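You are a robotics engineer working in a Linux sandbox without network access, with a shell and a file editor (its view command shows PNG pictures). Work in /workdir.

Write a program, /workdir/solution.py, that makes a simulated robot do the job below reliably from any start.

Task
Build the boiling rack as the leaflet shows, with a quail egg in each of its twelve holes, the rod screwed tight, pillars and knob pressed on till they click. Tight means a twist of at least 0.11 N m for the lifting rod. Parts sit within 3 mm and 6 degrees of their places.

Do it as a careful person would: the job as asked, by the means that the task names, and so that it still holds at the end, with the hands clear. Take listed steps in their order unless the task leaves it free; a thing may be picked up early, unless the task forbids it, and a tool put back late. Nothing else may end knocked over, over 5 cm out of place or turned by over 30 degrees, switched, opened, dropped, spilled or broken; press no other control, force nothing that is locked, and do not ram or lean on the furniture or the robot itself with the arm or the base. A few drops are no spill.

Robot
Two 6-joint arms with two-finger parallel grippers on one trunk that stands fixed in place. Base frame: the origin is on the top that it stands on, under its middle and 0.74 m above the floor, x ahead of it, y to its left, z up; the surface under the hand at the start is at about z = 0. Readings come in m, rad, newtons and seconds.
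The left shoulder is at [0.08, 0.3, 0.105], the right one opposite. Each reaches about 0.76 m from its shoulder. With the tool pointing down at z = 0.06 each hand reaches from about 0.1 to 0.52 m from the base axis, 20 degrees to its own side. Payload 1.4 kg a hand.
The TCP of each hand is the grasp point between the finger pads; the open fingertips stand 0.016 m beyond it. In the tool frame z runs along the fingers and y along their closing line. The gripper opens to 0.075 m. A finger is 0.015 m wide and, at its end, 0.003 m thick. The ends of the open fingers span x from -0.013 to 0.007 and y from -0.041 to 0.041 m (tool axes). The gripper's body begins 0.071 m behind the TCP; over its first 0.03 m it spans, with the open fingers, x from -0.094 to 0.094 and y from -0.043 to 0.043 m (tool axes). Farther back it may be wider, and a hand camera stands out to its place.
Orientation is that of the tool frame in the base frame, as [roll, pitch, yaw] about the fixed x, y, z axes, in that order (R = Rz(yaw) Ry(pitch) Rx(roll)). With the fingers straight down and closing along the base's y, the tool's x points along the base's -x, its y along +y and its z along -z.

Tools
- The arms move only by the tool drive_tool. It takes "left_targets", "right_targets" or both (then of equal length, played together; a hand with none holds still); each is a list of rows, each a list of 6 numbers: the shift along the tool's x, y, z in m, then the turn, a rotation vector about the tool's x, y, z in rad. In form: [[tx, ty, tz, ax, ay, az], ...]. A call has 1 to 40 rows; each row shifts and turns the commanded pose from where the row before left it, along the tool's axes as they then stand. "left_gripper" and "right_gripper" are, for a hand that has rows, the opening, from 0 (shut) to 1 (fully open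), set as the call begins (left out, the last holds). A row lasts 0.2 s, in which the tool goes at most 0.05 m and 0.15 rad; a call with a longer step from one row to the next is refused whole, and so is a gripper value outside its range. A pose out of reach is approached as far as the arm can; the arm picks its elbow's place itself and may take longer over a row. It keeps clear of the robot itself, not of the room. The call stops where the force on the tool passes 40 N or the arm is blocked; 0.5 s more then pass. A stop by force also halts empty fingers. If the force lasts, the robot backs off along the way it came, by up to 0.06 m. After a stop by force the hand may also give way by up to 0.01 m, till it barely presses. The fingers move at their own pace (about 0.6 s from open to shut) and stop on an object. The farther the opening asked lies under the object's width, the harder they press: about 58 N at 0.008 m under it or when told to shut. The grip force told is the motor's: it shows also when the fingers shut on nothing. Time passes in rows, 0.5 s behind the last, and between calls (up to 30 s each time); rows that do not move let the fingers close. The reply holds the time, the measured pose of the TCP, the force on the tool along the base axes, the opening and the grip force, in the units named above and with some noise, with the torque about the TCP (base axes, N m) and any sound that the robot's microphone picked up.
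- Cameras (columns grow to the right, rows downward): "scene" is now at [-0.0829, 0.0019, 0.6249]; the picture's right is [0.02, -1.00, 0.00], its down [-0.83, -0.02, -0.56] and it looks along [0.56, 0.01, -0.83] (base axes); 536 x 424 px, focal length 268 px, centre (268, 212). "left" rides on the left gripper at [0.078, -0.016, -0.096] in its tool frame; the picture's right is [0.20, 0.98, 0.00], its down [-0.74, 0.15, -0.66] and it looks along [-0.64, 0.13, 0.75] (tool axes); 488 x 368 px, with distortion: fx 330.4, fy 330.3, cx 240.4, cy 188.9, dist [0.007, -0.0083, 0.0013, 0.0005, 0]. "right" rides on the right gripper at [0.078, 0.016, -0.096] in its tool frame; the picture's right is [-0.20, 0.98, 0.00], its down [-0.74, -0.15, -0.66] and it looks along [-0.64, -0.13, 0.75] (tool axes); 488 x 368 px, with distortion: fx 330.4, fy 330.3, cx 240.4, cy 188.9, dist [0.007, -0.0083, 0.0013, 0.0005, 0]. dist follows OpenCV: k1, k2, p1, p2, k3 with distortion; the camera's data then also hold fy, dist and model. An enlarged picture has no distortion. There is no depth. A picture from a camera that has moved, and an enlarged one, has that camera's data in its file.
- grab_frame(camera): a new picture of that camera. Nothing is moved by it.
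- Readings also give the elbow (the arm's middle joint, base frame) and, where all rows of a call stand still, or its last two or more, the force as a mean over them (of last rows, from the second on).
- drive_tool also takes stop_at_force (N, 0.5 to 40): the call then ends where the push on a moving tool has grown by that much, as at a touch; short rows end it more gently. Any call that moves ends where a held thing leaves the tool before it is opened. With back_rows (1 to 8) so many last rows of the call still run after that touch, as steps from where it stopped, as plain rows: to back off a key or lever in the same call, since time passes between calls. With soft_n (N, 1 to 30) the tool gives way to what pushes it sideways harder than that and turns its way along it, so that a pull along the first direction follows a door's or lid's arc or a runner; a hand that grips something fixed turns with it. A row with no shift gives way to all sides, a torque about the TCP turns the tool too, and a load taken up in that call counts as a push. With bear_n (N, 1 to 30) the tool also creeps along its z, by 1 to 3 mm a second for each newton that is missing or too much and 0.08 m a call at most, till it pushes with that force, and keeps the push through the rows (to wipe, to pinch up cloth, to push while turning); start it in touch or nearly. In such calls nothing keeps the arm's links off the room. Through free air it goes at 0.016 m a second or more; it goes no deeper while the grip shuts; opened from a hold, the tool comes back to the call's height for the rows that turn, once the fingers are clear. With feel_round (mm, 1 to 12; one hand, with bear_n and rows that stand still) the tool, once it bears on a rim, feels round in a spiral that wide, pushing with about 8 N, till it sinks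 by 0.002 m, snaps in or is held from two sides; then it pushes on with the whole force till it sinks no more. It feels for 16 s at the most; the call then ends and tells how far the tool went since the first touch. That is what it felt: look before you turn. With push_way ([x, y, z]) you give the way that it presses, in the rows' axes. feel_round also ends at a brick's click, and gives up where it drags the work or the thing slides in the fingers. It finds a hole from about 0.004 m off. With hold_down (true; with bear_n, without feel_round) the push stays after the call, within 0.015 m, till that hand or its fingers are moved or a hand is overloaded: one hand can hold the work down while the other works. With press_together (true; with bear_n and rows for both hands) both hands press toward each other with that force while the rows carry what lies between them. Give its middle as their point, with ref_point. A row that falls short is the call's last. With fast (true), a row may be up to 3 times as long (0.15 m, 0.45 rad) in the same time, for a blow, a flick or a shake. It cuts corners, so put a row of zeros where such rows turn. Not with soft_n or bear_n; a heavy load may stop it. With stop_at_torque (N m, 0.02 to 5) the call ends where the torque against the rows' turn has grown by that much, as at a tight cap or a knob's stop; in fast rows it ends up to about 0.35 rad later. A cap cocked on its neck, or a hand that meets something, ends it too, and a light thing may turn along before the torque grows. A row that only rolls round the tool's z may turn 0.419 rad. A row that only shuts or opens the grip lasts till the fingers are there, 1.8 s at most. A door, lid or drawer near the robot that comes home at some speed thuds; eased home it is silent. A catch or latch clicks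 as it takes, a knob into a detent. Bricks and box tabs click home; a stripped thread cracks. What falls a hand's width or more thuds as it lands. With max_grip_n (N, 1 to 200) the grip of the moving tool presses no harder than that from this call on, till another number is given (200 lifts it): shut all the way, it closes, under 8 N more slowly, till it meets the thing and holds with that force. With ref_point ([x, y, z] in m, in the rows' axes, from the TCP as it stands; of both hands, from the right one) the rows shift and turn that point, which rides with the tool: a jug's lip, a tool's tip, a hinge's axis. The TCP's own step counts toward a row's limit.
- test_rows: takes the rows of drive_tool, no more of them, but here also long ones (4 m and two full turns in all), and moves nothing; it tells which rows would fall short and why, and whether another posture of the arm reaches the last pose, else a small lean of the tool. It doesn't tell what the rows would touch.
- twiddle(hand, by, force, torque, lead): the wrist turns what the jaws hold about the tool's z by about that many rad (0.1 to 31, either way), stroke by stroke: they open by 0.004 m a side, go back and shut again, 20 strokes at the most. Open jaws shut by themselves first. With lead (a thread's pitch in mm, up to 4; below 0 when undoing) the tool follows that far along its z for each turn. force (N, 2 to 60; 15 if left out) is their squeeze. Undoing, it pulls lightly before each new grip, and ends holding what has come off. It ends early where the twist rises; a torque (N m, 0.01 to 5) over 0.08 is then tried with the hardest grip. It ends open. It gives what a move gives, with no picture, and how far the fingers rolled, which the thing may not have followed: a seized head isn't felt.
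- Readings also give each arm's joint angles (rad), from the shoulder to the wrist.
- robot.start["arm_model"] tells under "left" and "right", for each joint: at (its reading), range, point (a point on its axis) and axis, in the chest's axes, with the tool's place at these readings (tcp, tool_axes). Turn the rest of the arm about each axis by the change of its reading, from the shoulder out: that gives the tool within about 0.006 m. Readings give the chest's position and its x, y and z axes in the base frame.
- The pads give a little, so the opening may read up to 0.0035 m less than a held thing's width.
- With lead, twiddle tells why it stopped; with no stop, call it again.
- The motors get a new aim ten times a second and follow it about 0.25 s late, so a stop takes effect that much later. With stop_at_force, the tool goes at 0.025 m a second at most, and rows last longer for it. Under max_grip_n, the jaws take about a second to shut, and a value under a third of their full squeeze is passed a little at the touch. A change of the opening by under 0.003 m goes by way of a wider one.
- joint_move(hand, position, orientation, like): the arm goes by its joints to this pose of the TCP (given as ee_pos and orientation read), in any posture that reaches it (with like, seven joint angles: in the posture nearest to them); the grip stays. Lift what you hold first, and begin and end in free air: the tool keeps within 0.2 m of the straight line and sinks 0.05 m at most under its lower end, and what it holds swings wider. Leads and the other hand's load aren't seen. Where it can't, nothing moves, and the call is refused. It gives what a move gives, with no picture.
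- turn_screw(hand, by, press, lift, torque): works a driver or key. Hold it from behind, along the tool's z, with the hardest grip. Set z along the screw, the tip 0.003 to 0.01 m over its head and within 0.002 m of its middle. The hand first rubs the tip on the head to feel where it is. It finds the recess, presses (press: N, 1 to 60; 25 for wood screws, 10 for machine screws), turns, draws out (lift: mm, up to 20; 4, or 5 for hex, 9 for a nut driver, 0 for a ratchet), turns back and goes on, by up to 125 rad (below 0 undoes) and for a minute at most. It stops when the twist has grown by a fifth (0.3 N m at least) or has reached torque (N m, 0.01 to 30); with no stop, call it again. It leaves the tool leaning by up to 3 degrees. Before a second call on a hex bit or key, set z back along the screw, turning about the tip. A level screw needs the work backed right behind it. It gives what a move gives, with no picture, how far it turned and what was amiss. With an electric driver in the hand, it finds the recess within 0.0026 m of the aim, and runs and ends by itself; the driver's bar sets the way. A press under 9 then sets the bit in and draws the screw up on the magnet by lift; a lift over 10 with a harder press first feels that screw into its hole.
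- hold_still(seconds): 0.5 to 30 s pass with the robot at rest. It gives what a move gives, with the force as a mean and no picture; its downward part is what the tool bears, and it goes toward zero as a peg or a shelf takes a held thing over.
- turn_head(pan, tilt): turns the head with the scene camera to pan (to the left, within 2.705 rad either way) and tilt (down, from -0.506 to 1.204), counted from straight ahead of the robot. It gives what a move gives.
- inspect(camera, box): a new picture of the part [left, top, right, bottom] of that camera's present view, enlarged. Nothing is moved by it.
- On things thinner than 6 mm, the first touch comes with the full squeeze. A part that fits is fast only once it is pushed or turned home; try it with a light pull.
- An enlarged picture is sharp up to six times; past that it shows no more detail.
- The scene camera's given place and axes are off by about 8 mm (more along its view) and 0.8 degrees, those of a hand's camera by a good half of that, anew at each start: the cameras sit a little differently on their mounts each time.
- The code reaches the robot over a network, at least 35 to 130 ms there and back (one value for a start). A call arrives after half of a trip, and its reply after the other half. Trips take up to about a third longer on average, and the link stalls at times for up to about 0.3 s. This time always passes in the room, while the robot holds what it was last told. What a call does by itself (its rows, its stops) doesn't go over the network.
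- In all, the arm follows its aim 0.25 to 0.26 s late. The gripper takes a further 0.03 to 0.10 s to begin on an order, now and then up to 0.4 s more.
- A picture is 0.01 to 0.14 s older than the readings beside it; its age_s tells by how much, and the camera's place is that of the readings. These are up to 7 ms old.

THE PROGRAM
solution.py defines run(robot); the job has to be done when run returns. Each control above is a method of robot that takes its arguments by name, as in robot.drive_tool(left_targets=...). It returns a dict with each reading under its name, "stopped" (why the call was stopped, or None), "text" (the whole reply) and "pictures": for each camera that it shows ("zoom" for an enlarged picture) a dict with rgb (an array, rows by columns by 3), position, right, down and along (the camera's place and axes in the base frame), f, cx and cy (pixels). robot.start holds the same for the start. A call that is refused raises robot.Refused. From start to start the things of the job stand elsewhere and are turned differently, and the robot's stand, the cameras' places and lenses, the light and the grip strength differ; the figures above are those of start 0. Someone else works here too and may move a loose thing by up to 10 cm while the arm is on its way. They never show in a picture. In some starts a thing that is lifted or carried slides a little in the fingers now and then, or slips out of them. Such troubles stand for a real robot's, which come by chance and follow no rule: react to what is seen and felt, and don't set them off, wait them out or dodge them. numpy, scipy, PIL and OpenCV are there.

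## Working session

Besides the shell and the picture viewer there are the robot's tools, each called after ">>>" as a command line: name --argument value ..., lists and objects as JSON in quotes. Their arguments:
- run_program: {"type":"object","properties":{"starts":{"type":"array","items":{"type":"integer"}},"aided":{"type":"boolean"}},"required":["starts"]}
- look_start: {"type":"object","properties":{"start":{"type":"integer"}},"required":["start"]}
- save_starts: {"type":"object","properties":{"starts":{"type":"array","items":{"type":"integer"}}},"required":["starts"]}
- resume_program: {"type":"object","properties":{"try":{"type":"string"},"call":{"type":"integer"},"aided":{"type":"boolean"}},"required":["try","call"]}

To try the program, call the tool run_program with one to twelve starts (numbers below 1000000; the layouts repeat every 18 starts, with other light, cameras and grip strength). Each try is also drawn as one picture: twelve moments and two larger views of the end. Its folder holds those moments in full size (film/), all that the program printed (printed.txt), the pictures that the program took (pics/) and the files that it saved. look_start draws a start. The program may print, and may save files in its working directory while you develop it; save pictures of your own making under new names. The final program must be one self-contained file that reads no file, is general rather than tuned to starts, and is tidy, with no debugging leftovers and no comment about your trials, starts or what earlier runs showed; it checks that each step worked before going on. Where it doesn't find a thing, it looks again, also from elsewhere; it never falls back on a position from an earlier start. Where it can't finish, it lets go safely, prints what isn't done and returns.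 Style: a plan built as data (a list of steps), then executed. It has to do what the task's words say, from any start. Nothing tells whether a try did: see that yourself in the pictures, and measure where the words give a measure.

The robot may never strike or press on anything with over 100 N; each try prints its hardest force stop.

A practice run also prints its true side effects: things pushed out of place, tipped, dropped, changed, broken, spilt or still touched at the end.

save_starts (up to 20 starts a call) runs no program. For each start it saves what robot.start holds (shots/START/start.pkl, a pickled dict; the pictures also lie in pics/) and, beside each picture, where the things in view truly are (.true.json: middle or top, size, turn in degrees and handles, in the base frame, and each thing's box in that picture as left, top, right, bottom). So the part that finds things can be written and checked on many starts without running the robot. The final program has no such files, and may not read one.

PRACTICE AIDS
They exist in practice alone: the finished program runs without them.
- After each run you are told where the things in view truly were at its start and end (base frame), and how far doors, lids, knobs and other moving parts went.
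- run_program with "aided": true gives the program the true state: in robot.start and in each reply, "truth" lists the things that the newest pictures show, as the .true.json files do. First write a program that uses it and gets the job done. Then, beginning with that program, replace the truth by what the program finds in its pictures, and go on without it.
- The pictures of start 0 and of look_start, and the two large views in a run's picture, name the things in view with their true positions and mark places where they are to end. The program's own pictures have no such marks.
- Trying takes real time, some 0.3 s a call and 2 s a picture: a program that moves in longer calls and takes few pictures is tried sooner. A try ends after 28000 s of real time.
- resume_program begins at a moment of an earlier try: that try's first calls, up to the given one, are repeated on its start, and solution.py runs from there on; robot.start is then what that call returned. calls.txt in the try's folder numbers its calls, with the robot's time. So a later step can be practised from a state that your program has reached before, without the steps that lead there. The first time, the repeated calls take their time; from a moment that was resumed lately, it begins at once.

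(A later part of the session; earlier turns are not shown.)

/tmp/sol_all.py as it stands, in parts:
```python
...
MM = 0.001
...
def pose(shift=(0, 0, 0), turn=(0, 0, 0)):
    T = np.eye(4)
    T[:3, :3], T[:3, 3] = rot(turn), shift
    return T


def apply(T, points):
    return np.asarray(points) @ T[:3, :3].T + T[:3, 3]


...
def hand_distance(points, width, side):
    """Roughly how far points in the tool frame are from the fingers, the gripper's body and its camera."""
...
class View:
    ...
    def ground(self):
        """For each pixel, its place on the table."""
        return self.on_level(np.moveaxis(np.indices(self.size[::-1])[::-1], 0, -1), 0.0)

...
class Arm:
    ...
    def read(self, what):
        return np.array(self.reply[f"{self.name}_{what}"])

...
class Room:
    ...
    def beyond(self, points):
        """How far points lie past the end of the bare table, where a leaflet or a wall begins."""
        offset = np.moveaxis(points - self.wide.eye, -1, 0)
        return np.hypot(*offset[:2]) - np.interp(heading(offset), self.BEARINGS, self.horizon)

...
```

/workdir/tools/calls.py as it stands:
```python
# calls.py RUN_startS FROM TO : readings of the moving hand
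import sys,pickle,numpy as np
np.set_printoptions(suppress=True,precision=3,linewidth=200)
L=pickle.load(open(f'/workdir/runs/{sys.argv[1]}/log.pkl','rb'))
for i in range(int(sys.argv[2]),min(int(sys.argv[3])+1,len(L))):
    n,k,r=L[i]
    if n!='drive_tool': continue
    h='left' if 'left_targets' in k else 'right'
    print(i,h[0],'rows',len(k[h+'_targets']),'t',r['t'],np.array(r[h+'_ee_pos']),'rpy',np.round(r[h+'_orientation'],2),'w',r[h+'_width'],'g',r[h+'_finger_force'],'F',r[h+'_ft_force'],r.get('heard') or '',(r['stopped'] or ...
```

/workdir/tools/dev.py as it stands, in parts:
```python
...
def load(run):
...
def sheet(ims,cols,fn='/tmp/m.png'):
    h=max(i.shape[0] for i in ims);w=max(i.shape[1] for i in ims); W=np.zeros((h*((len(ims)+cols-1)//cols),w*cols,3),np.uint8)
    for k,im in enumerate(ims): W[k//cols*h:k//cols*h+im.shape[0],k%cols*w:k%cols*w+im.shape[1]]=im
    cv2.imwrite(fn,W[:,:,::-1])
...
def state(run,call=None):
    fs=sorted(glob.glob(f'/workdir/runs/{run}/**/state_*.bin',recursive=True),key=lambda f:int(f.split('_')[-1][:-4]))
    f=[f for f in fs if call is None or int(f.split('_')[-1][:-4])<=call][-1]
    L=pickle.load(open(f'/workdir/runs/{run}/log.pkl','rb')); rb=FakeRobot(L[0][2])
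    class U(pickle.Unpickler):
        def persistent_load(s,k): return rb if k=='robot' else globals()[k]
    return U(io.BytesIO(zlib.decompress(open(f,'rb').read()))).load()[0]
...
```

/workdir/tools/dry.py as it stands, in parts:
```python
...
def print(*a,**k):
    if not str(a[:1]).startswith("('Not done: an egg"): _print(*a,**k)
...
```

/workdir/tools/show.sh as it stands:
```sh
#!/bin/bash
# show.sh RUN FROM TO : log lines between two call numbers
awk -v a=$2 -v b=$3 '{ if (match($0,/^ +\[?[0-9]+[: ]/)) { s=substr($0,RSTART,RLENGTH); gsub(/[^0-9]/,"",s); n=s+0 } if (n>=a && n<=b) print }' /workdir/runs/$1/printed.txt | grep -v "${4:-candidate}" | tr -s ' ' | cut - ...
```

View /workdir/runs/022_start70/film.png

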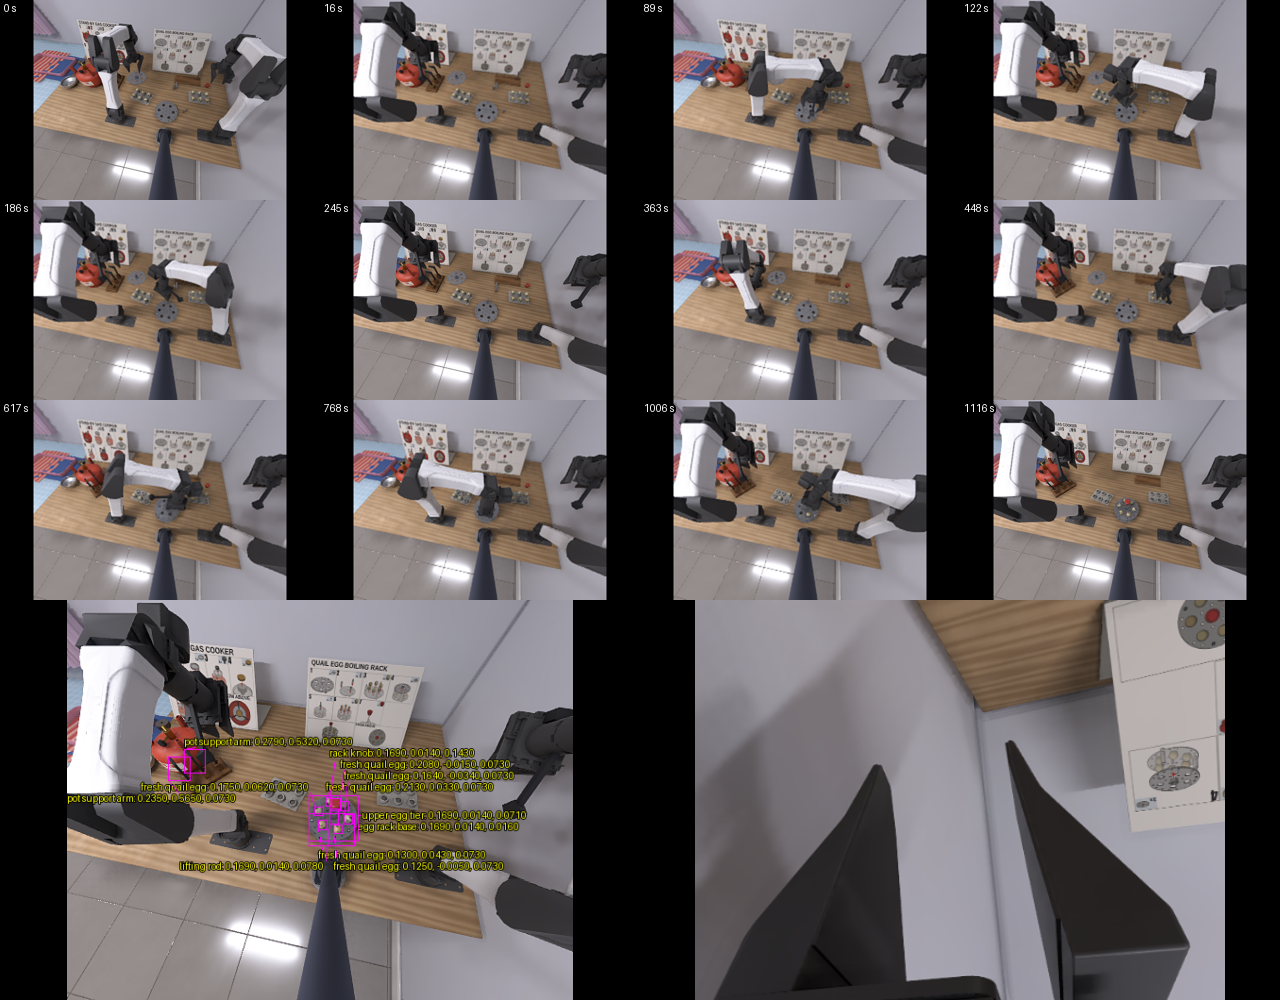

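```bash
cd /workdir && export OMP_NUM_THREADS=1 && cat > tools/strays.py <<'E'
# when did the things that are no part of the job move?
import sys,glob,pickle,numpy as np
np.set_printoptions(suppress=True,precision=3,linewidth=200)
for d in sorted(glob.glob(f'/workdir/runs/{sys.argv[1]}*')):
    L=pickle.load(open(d+'/log.pkl','rb')); last={}
    for i,(n,k,r) in enumerate(L):
        for t in r.get('truth') or []:
            if t['name'] in ('pot support arm','arm holder'):
                y=t['yaw']
                if 'y' in last and abs(y-last['y'])>1: print(d[-12:],t['name'],'calls',last['i'],i,last['y'],'->',y,t['centre'])
                last=dict(y=y,i=i); break
E
python3 tools/strays.py 022; python3 tools/strays.py 021; tools/show.sh 022_start70 171 325 'candidate\|see \|pick err\|sight\|line up\|wider' 150 | grep -v "plan pillar.*\( [0-9][0-9]\.\|inf\)" | head -50
```

```text
 171: REFOUND upper tier [0.02 0.01 0. 0. 0. 0. ]
 209: plan pillar [ 0.4 -0.03 0.01] 7.45 left [180. -48.] [0.2 0.48 0. ]
 209: plan pillar [0.2 0.48 0.03] 1.236 left [75. 0.] [ 0.13 -0.04 0.01]
 209: plan pillar [ 0.4 -0.03 0.01] 3.323 left [180. -75.] [0.25 0.5 0.01]
 209: plan pillar [ 0.4 -0.03 0.01] 7.959 left [180. -48.] [ 0.2 -0.12 0. ]
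 209: plan pillar [ 0.2 -0.12 0.03] 0.994 right [45. 0.] [ 0.13 -0.04 0.01]
 209: plan pillar [ 0.4 -0.03 0.01] 2.411 right [180. -90.] [ 0.25 -0.1 0.01]
 209: plan pillar [ 0.4 -0.03 0.01] 7.666 left [180. -48.] [0.3 0.08 0. ]
 209: plan pillar [0.3 0.08 0.03] 1.352 left [315. 0.] [ 0.13 -0.04 0.01]
 209: plan pillar [ 0.4 -0.03 0.01] 2.515 right [180. -90.] [ 0.22 -0.1 0.01]
 209: plan pillar [ 0.35 -0.03 0.03] 1.39 right [75. 0.] [ 0.13 -0.04 0.01]
 220: gripped 12.6 53.9
 233: set in [-1.05 -2.68 -9.29] turn [-0.77 0.37 0. ] lag 3.779 slop 3.479
 235: set in [-0.57 -1.11 -8.25] turn [-1.28 0.56 0. ] lag 4.781 slop 3.466
 237: set in [-0.16 -0.1 -0.93] turn [-1.2 0.49 0. ] lag 0.999 slop 3.439
 238: press [-0.2 -0.2 -0.3] 1.846
 [239 drive_tool] heard: snap
 239: press [1.7 1.8 4.1] 4.766
 240: PRESSED True
 242: MOUNTED pillar None
 242: plan pillar [ 0.4 -0.03 0.01] 5.161 left [180. -48.] [0.2 0.48 0. ]
 242: plan pillar [0.2 0.48 0.03] 1.015 left [75. 0.] [0.13 0.08 0.01]
 242: plan pillar [ 0.4 -0.03 0.01] 2.73 left [180. -75.] [0.25 0.5 0.01]
 242: plan pillar [ 0.4 -0.03 0.01] 5.67 left [180. -48.] [ 0.2 -0.12 0. ]
 242: plan pillar [ 0.2 -0.12 0.03] 1.314 right [45. 0.] [0.13 0.08 0.01]
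 242: plan pillar [ 0.4 -0.03 0.01] 2.253 right [180. -90.] [ 0.25 -0.1 0.01]
 242: plan pillar [ 0.4 -0.03 0.01] 5.539 left [180. -48.] [ 0.3 -0.03 0. ]
 242: plan pillar [ 0.3 -0.03 0.03] 1.304 left [285. 0.] [0.13 0.08 0.01]
 242: plan pillar [ 0.4 -0.03 0.01] 2.357 right [180. -90.] [ 0.22 -0.1 0.01]
 250: gripped 12.3 54.1
 257: plan pillar [0.2 0.47 0.03] 1.058 left [75. 0.] [0.13 0.08 0.01]
 292: gripped 12.6 54.2
 316: set in [-0.43 1.09 -6.41] turn [ 0.5 0.55 -0. ] lag 1.446 slop 3.901
 317: press [-0.3 0.7 1.4] 2.971
 [318 drive_tool] heard: snap
 318: press [ 0.2 -0.5 2.9] 5.338
 319: PRESSED True
 321: MOUNTED pillar None
Done: press the three pillars onto the base
 321: saved None
 321: plan egg [ 0.31 -0.2 0.02] 1.206 right [15. 0.] [ 0.21 -0. 0.01]
```

```bash
cd /workdir && export OMP_NUM_THREADS=1 && cat > tools/strays.py <<'E'
# where did the pot-support arms end, and how near did the left hand come to their place?
exec(open('/workdir/tools/dev.py').read())
for d in sorted(glob.glob(f'/workdir/runs/{sys.argv[1]}*')):
    L=pickle.load(open(d+'/log.pkl','rb')); seen=[(i,t) for i,(n,k,r) in enumerate(L) for t in r.get('truth') or [] if t['name']=='pot support arm']
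    if not seen: print(d[-12:],'not listed'); continue
    t=seen[-1][1]; y0=min((0.109,0.209,0.359,0.459),key=lambda y:abs(t['centre'][1]-0.02-y))
    cloud=np.array([[x,y0+dy,z] for x in (0.285,0.34,0.395) for dy in (-0.025,0,0.025) for z in (0.03,0.08,0.131)]); gaps=[]
    for i,(n,k,r) in enumerate(L):
        if n=='drive_tool' and 'left_targets' in k:
            T=pose(r['left_ee_pos'],Rotation.from_euler('xyz',r['left_orientation']).as_rotvec()); gaps.append((hand_distance(apply(inv(T),cloud),r['left_width'],1).min()/MM,i,T[:3,3]))
    gaps.sort(key=lambda g:g[0]); print(d[-12:],'yaw',t['yaw'],t['centre'],'nearest',*['%.0f@%d%s'%(g[0],g[1],g[2].round(2)) for g in gaps[:2]])
E
python3 tools/strays.py 022; python3 tools/strays.py 021;  python3 tools/strays.py 019
```

```text
/022_start57 not listed
/022_start58 not listed
/022_start60 not listed
/022_start62 yaw -83.0 [0.388, 0.48, 0.073] nearest -3@41[0.37 0.41 0.1 ] -3@40[0.37 0.41 0.1 ]
/022_start63 not listed
/022_start66 not listed
/022_start67 not listed
/022_start68 not listed
/022_start70 not listed
/022_start73 not listed
/022_start80 not listed
/022_start86 not listed
/021_start38 not listed
/021_start39 not listed
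/021_start40 not listed
/021_start44 not listed
/021_start46 not listed
/021_start47 not listed
/021_start48 not listed
/021_start50 not listed
/021_start51 not listed
/021_start52 not listed
/021_start53 not listed
/021_start55 not listed
/019_start36 not listed
/019_start37 not listed
/019_start41 yaw -90.0 [0.285, 0.159, 0.073] nearest 18@145[0.36 0.04 0.15] 18@144[0.36 0.04 0.15]
/019_start43 not listed
```

```bash
cd /workdir && export OMP_NUM_THREADS=1 && cat > /tmp/t.py <<'E'
exec(open('/workdir/tools/dev.py').read())
ims=[]
for s in (62,66,67):
    room=state(f'022_start{s}',int(sorted(int(f.split('_')[-1][:-4]) for f in glob.glob(f'/workdir/runs/022_start{s}/state_*'))[0]))
    w=room.wide; im=w.rgb.copy(); g=w.ground(); b=room.beyond(g)
    o=im.copy().astype(float); o[...,0]+=400*room.clutter; o[b>0]*=[.5,.5,1.2]
    for a in (im,o.clip(0,255).astype(np.uint8)): ims.append(cv2.resize(a[60:260,20:280],None,fx=2,fy=2,interpolation=cv2.INTER_CUBIC))
sheet(ims[::2]+ims[1::2],3)
E
python3 /tmp/t.py
```

```text
(no output)
```

View /tmp/m.png

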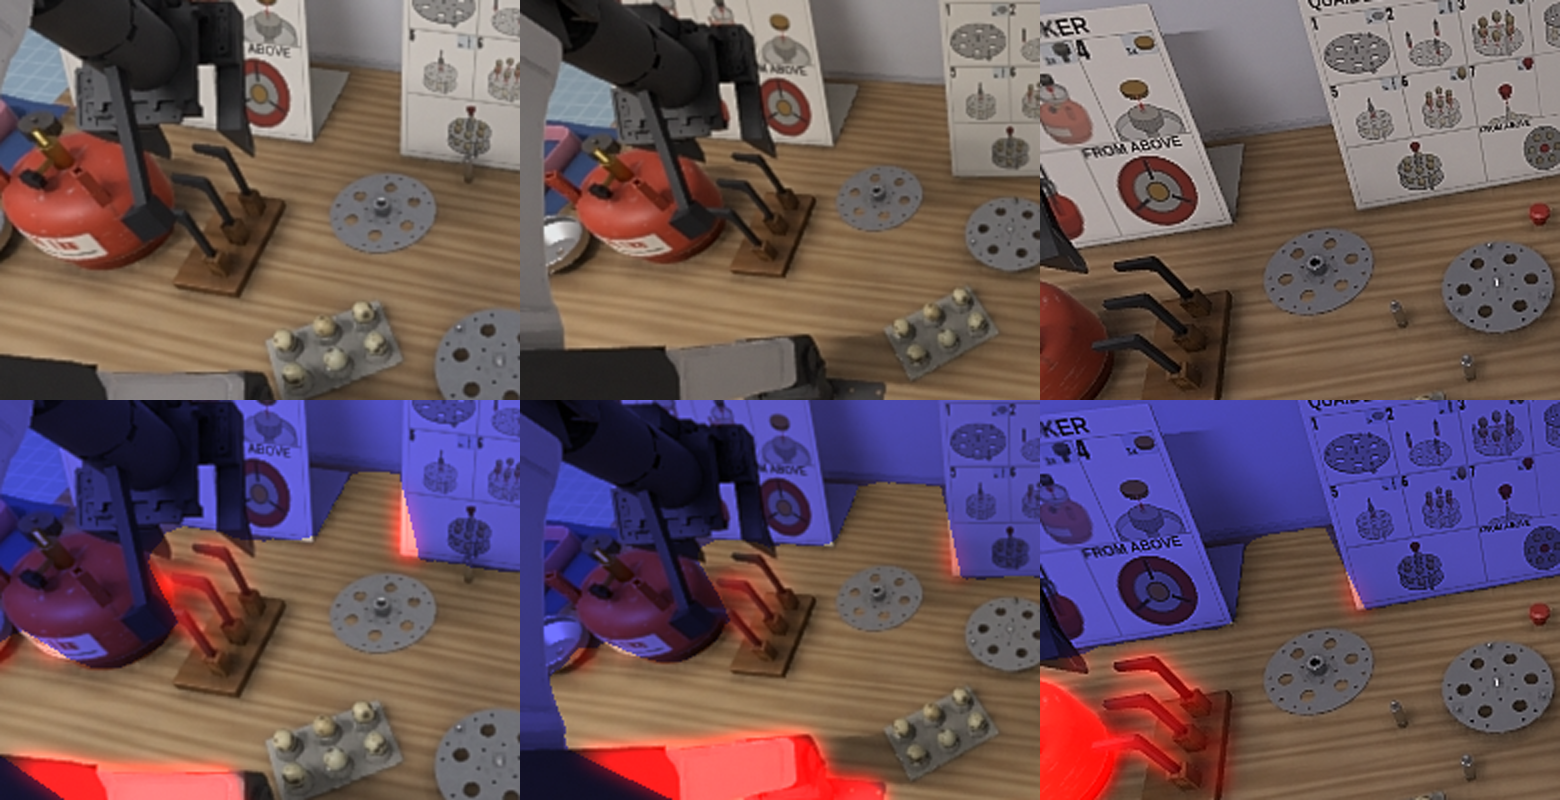

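```bash
cd /workdir && export OMP_NUM_THREADS=1 && tools/show.sh 022_start57 195 296 'candidate\|pick err\|sight\|line up' 150 | tail -32; echo; tools/show.sh 022_start62 712 735 'candidate\|pick err\|sight\|line up' 150 | tail -22; python3 tools/pic.py 4 0.7 022 57:243 57:291 57:387 57:433 62:724 62:727 62:731 73:137
```

```text
 209: press [0.8 0.9 0. ] 1.466
 210: press [1.1 1.9 3.2] 4.596
 [211 drive_tool] heard: snap
 211: press [1.4 3. 5.5] 8.709
 212: PRESSED True
 214: MOUNTED pillar None
 214: plan pillar [ 0.59 -0.32 0.03] 3.372 right [15. 30.] [0.18 0.04 0.01]
 217: wider 0.92 0.952 [ 0.13 0.02 -0.01 -0. -0. -0. ]
 217: see pillar share 0.531 136 agree 0.389 off [-0.83 -4.83 -7.79 -0. 0. 0. ] pinch [33.61 -2.27 67.82]
 220: wider 0.855 0.869 [ 1.14 -0.13 -0.72 0. 0. 0. ]
 220: see pillar share 0.516 220 agree 0.339 off [-0.16 1.14 0.44 -0. -0. 0. ] pinch [ 0.6 -0.51 16.53]
 223: wider 0.933 0.93 [-0.18 -0.01 0.04 -0. -0. 0. ]
 223: see pillar share 0.562 240 agree 0.371 off [-1.34 -0.15 0.74 -0. -0. -0. ] pinch [ 0.24 -0.27 13.03]
 224: gripped 12.5 56.8
 226: see pillar share 0.832 272 agree 0.492 off [-0.41 -0.5 0.11 -0.84 1.24 0. ] pinch [-0.01 0.3 11.72]
 228: see pillar share 0.791 258 agree 0.485 off [-0.16 -0.06 0.09 0.24 0.01 0. ] pinch [ 0.15 0.35 11.51]
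 235: set in [-0.37 -0.82 -5.4 ] turn [ 0.36 -0.16 0. ] lag 1.41 slop 5.105
 236: press [-0.1 -1.1 1.4] 3.075
 [237 drive_tool] heard: snap
 237: press [ 0.1 -0.4 4. ] 6.202
 238: PRESSED True
 240: MOUNTED pillar None
 240: plan pillar [ 0.64 -0.31 0.03] 4.066 right [345. 36.] [ 0.16 -0.08 0.01]
 243: wider 0.008 0.037 [-4.07 2.26 3.31 0. 0. -0. ]
 243: see pillar share 0.034 11 agree -0.026 off [ 1.03 -0.82 -0.66 -0. -0. 0. ] pinch [16.68 0.94 47.03]
Trouble in the step 'press the three pillars onto the base': the pillar isn't where it should be
 251: REFOUND base [ 0.12 -3.14 0. 0. 0. 0.41]
 255: REFOUND upper tier [ 0.16 0.04 0. 0. 0. -0. ]
 286: plan pillar [ 0.64 -0.31 0.03] 4.066 right [345. 36.] [ 0.16 -0.08 0.01]
 289: wider 0.051 0.019 [23.72 1.66 2.24 -0. 0. -0. ]
 289: see pillar share 0.056 14 agree -0.006 off [-21.78 -2.18 -3.29 0. -0. -0. ] pinch [42.12 -4.11 50.79]
Trouble in the step 'press the three pillars onto the base': the pillar isn't where it should be

 712: see knob share 0.85 373 agree 0.595 off [ 0.21 -0.83 0.13 0. 0. -0.08] pinch [-0.47 -1.42 8.11]
 714: see knob share 0.81 358 agree 0.596 off [ 0.36 -0.61 -0.11 0. 0. -0.21] pinch [ 0.05 -2. 7.75]
 716: see knob share 0.817 361 agree 0.607 off [0.2 0.12 0.22 0. 0. 0.27] pinch [-1.04 -1.17 6.51]
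 718: see knob share 0.813 357 agree 0.599 off [ 0.37 -0.23 0.19 0. 0. -0.16] pinch [-1.69 -0.12 6.46]
 719: gripped 30.6 59.2
 721: see knob share 0.929 339 agree 0.559 off [-0.78 0.5 -0.56 0.19 1.56 -1.09] pinch [-1.8 0.44 6.48]
 723: see knob share 0.772 275 agree 0.543 off [ 1.65 0.9 0.42 2.76 -5.12 -0. ] pinch [-1.64 0.45 6.22]
 726: plan knob [ 0.15 -0.15 0.01] 2.111 left [285. 12.] [0.2 0.06 0.13]
 730: wider 0.474 0.533 [-0.95 1.32 1.66 -0. 0. -0. ]
 730: see knob share 0.271 125 agree 0.204 off [ 5.48 -5.17 4.58 0. -0. 0. ] pinch [ 2.61 4.25 46.81]
Trouble in the step 'press the knob onto the rod': the knob isn't where it should be
```

View /tmp/m.png

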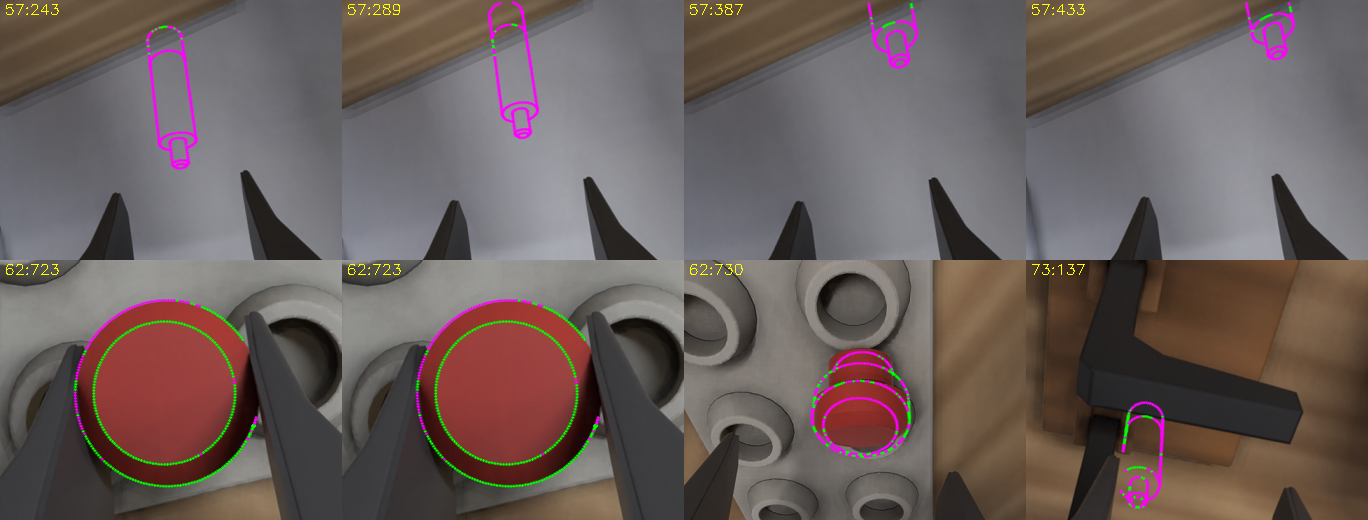

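```bash
cd /workdir && export OMP_NUM_THREADS=1 && python3 tools/calls.py 022_start57 214 216; python3 tools/calls.py 022_start57 240 243; python3 tools/calls.py 022_start57 339 342; python3 - <<'E'
import pickle,numpy as np
L=pickle.load(open('/workdir/runs/022_start57/log.pkl','rb'))
for i in (215,241,287,341): print(i,L[i][2]['right_joint angles'])
L=pickle.load(open('/workdir/runs/022_start62/log.pkl','rb')); last={}
for i,(n,k,r) in enumerate(L):
    for t in r.get('truth') or []:
        if t['name']=='pulp egg holder':
            s=t['centre'][1]>0; c=np.array(t['centre'])
            if s not in last or np.linalg.norm(c-last[s][0])>0.004: print(last.get(s,(0,0))[1],i,c,t['yaw'])
            last[s]=c,i
E
python3 tools/calls.py 022_start62 700 726 | cut -c1-140 | sed -n '1,4p;9,20p'; python3 tools/pic.py 3 0.9 022 57:256r 57:216r 57:242r 62:354r 62:739r 62:706r
```

```text
214 r rows 3 t 225.0 [ 0.279 -0.062  0.097] rpy [-3.13 -0.08 -2.17] w 0.0298 g 0.1 F [-1.1, -0.4, -2.0]  
215 r rows 16 t 231.3 [ 0.587 -0.329  0.099] rpy [-3.1   0.47 -2.79] w 0.0444 g 0.1 F [3.8, -0.3, 1.8]  
240 r rows 3 t 262.0 [0.194 0.013 0.086] rpy [-3.08  0.47 -1.89] w 0.0297 g 0.1 F [-0.3, -0.2, -2.9]  
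241 r rows 20 t 268.6 [ 0.633 -0.318  0.08 ] rpy [-3.04  0.53  3.  ] w 0.0445 g 0.1 F [-1.4, 0.0, -0.4]  
339 r rows 1 t 344.1 [ 0.633 -0.308  0.102] rpy [-3.06  0.57  3.  ] w 0.0445 g 0.0 F [2.1, -0.5, 0.8]  
340 r rows 4 t 345.5 [ 0.632 -0.301  0.143] rpy [-3.08  0.64  3.  ] w 0.0445 g 0.0 F [0.6, 0.2, -0.1]  
341 r rows 10 t 348.7 [ 0.261 -0.339  0.28 ] rpy [3.14 0.63 2.94] w 0.0445 g 0.0 F [-0.7, 1.1, -2.6]  stopped in row 10 (right hand): the arm 
342 l rows 1 t 349.5 [0.259 0.342 0.274] rpy [-3.14  0.59 -2.94] w 0.075 g 0.1 F [-0.6, 0.2, -0.5]  
215 [-0.07, 0.817, 0.0, 0.801, 1.073, 1.426, -0.374]
241 [0.009, 1.112, 0.0, 0.344, 1.173, 1.744, 0.133]
287 [0.005, 1.026, 0.0, 0.459, 1.126, 1.738, 0.131]
341 [-0.188, -0.461, 0.0, 1.593, 1.379, 1.574, 0.007]
0 771 [0.203 0.256 0.007] -56.0
0 791 [ 0.153 -0.194  0.007] -57.0
700 l rows 9 t 999.6 [0.164 0.071 0.09 ] rpy [ 3.08 -0.27 -0.11] w 0.0257 g 11.5 F [-0.5, -0.6, 3.5]  
702 l rows 3 t 1001.2 [0.164 0.07  0.089] rpy [ 3.08 -0.27 -0.11] w 0.0369 g 0.2 F [0.9, -0.6, 1.6]  
705 l rows 3 t 1003.6 [0.164 0.07  0.12 ] rpy [ 3.08 -0.27 -0.11] w 0.0369 g 0.1 F [0.6, 1.2, -1.6]  
706 l rows 27 t 1028.1 [0.258 0.341 0.271] rpy [ 3.14  0.59 -2.95] w 0.0369 g 0.2 F [0.6, -1.1, -0.4]  
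715 r rows 8 t 1041.5 [ 0.358 -0.093  0.025] rpy [3.06 0.62 2.97] w 0.0461 g 0.0 F [-0.4, 0.1, 0.2]  
717 r rows 2 t 1043.1 [ 0.357 -0.094  0.025] rpy [3.07 0.62 2.98] w 0.0461 g 0.0 F [0.5, 1.3, -0.3]  
719 r rows 4 t 1045.3 [ 0.357 -0.095  0.025] rpy [3.07 0.62 2.98] w 0.0306 g 59.2 F [-0.6, 0.2, 0.4]  
720 r rows 3 t 1046.5 [ 0.356 -0.095  0.045] rpy [3.07 0.62 2.98] w 0.0306 g 59.1 F [0.3, 0.6, -0.9]  
722 r rows 11 t 1049.9 [ 0.159 -0.15   0.042] rpy [ 3.08 -0.54 -2.62] w 0.0304 g 59.1 F [-0.8, -1.6, -0.4]  
724 r rows 6 t 1052.4 [ 0.153 -0.151  0.03 ] rpy [ 3.07 -0.69 -2.61] w 0.0304 g 59.2 F [-1.0, -1.0, 5.9]  
725 r rows 3 t 1053.9 [ 0.156 -0.149  0.023] rpy [ 3.06 -0.67 -2.6 ] w 0.0468 g 0.0 F [-0.2, -0.5, 3.3]  
726 r rows 5 t 1055.5 [ 0.155 -0.15   0.06 ] rpy [ 3.04 -0.62 -2.59] w 0.0468 g 0.2 F [2.0, 2.2, -1.0]  
```

View /tmp/m.png

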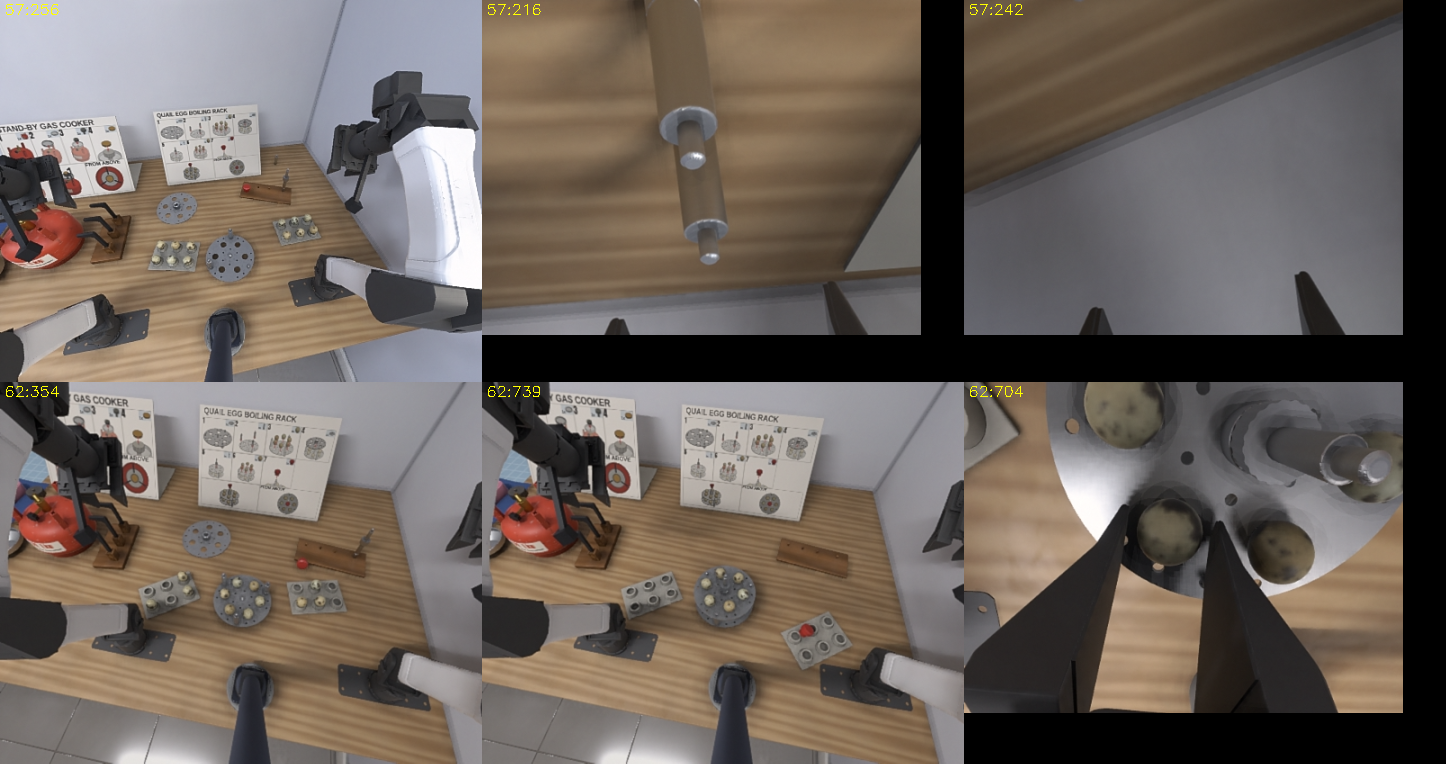

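```bash
cd /workdir && export OMP_NUM_THREADS=1 && python3 - <<'E'
import pickle,numpy as np
np.set_printoptions(suppress=True,precision=3,linewidth=200)
L=pickle.load(open('/workdir/runs/022_start57/log.pkl','rb'))
for i in (216,242,288,386):
    n,k,r=L[i]; p=r['pictures']['zoom']; print(i,k,{a:np.round(b,3) for a,b in p.items() if a in('position','along','f','cx','cy')}); print('   ',[(t['name'],t['centre'],t.get('box')) for t in r.get('truth') or []])
E
ls runs/022_start57/film; grep -h "calibrated right" runs/022_start57/printed.txt | tr -s ' '; grep "plan pillar" runs/021_start39/printed.txt; grep -n "^24[0-4]\|^28[6-9]" runs/022_start57/calls.txt | cut -c1-100
```

```text
216 {'camera': 'right', 'box': [120, 0, 342, 168]} {'position': array([ 0.476, -0.349,  0.148]), 'along': array([ 0.914,  0.156, -0.375]), 'f': np.float64(726.1), 'cx': np.float64(264.8), 'cy': np.float64(417.0)}
    [('egg rack base', [0.198, -0.039, 0.016], None), ('upper egg tier', [0.443, 0.14, 0.01], None), ('fresh quail egg', [0.226, 0.193, 0.023], None), ('fresh quail egg', [0.275, 0.182, 0.023], None), ('fresh quail egg', [0.215, 0.144, 0.023], None), ('fresh quail egg', [0.264, 0.133, 0.023], None), ('fresh quail egg', [0.204, 0.095, 0.023], None), ('fresh quail egg', [0.253, 0.084, 0.023], None), ('fresh quail egg', [0.236, -0.242, 0.023], None), ('fresh quail egg', [0.286, -0.241, 0.023], None), ('fresh quail egg', [0.238, -0.292, 0.023], None), ('fresh quail egg', [0.288, -0.291, 0.023], None), ('fresh quail egg', [0.239, -0.342, 0.023], None), ('fresh quail egg', [0.289, -0.341, 0.023], None), ('rack pillar', [0.265, -0.051, 0.043], None), ('rack pillar', [0.634, -0.324, 0.028], None)]
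242 {'camera': 'right', 'box': [119, 0, 349, 174]} {'position': array([ 0.524, -0.278,  0.119]), 'along': array([ 0.888, -0.335, -0.316]), 'f': np.float64(701.0), 'cx': np.float64(257.7), 'cy': np.float64(402.7)}
    [('egg rack base', [0.198, -0.039, 0.016], None), ('upper egg tier', [0.443, 0.14, 0.01], None), ('fresh quail egg', [0.226, 0.193, 0.023], None), ('fresh quail egg', [0.275, 0.182, 0.023], None), ('fresh quail egg', [0.215, 0.144, 0.023], None), ('fresh quail egg', [0.264, 0.133, 0.023], None), ('fresh quail egg', [0.204, 0.095, 0.023], None), ('fresh quail egg', [0.253, 0.084, 0.023], None), ('fresh quail egg', [0.236, -0.242, 0.023], None), ('fresh quail egg', [0.286, -0.241, 0.023], None), ('fresh quail egg', [0.238, -0.292, 0.023], None), ('fresh quail egg', [0.288, -0.291, 0.023], None), ('fresh quail egg', [0.239, -0.342, 0.023], None), ('fresh quail egg', [0.289, -0.341, 0.023], None), ('rack pillar', [0.265, -0.051, 0.043], None), ('rack pillar', [0.634, -0.324, 0.028], None)]
288 {'camera': 'right', 'box': [125, 0, 347, 167]} {'position': array([ 0.52 , -0.279,  0.132]), 'along': array([ 0.895, -0.333, -0.296]), 'f': np.float64(726.1), 'cx': np.float64(253.8), 'cy': np.float64(418.0)}
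    [('egg rack base', [0.198, -0.039, 0.016], None), ('upper egg tier', [0.443, 0.14, 0.01], None), ('fresh quail egg', [0.226, 0.193, 0.023], None), ('fresh quail egg', [0.275, 0.182, 0.023], None), ('fresh quail egg', [0.215, 0.144, 0.023], None), ('fresh quail egg', [0.264, 0.133, 0.023], None), ('fresh quail egg', [0.204, 0.095, 0.023], None), ('fresh quail egg', [0.253, 0.084, 0.023], None), ('fresh quail egg', [0.236, -0.242, 0.023], None), ('fresh quail egg', [0.286, -0.241, 0.023], None), ('fresh quail egg', [0.238, -0.292, 0.023], None), ('fresh quail egg', [0.288, -0.291, 0.023], None), ('fresh quail egg', [0.239, -0.342, 0.023], None), ('fresh quail egg', [0.289, -0.341, 0.023], None), ('rack pillar', [0.265, -0.051, 0.043], None), ('rack pillar', [0.634, -0.324, 0.028], None)]
386 {'camera': 'right', 'box': [122, 0, 343, 167]} {'position': array([ 0.52 , -0.279,  0.135]), 'along': array([ 0.896, -0.325, -0.303]), 'f': np.float64(729.7), 'cx': np.float64(261.6), 'cy': np.float64(419.2)}
    [('egg rack base', [0.198, -0.039, 0.016], None), ('upper egg tier', [0.443, 0.14, 0.01], None), ('fresh quail egg', [0.226, 0.193, 0.023], None), ('fresh quail egg', [0.275, 0.182, 0.023], None), ('fresh quail egg', [0.215, 0.144, 0.023], None), ('fresh quail egg', [0.264, 0.133, 0.023], None), ('fresh quail egg', [0.204, 0.095, 0.023], None), ('fresh quail egg', [0.253, 0.084, 0.023], None), ('fresh quail egg', [0.236, -0.242, 0.023], None), ('fresh quail egg', [0.286, -0.241, 0.023], None), ('fresh quail egg', [0.238, -0.292, 0.023], None), ('fresh quail egg', [0.288, -0.291, 0.023], None), ('fresh quail egg', [0.239, -0.342, 0.023], None), ('fresh quail egg', [0.289, -0.341, 0.023], None), ('rack pillar', [0.265, -0.051, 0.043], None), ('rack pillar', [0.634, -0.324, 0.028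], None)]
00_0s.png
01_18s.png
02_47s.png
03_66s.png
04_96s.png
05_124s.png
06_152s.png
07_198s.png
08_249s.png
09_302s.png
10_361s.png
11_431s.png
 190: calibrated right misfit [ 4.43 4.32 2.46 6.87 6.07 6.08 3.15 56.59 4.18] off [-0.6 0.9 -1.4 -3.69 -1.23 4.65] sag [ 0. -0.01 0.04 0.12 0.01 0. ] shift [-16.92 5.36 -1.17] mount [ 86.51 16.68 -100.19]
 190: calibrated right misfit [4.38 2.87 2.06 7.31 6.73 4.65 1.88 2.77] off [-0.53 0.75 -0.78 -3.56 -1.23 4.63] sag [ 0. -0. -0.02 0.07 0.04 -0. ] shift [-16.66 5.18 -1.93] mount [ 86.36 16.75 -100.41]
  176: plan pillar [ 0.12 -0.19  0.03] 1.034 right [120.   0.] [ 0.2  -0.01  0.01]
  223: plan pillar [ 0.59 -0.34  0.03] 3.3 right [15. 30.] [ 0.29 -0.08  0.01]
  277: plan pillar [ 0.64 -0.33  0.03] 3.676 right [345.  36.] [ 0.18 -0.13  0.01]
240:240 262.0 s drive_tool
241:241 268.6 s drive_tool
242:242 268.6 s inspect
243:243 269.2 s inspect
244:244 271.2 s drive_tool
286:286 297.1 s inspect
287:287 301.8 s drive_tool
288:288 301.8 s inspect
289:289 302.3 s inspect
```

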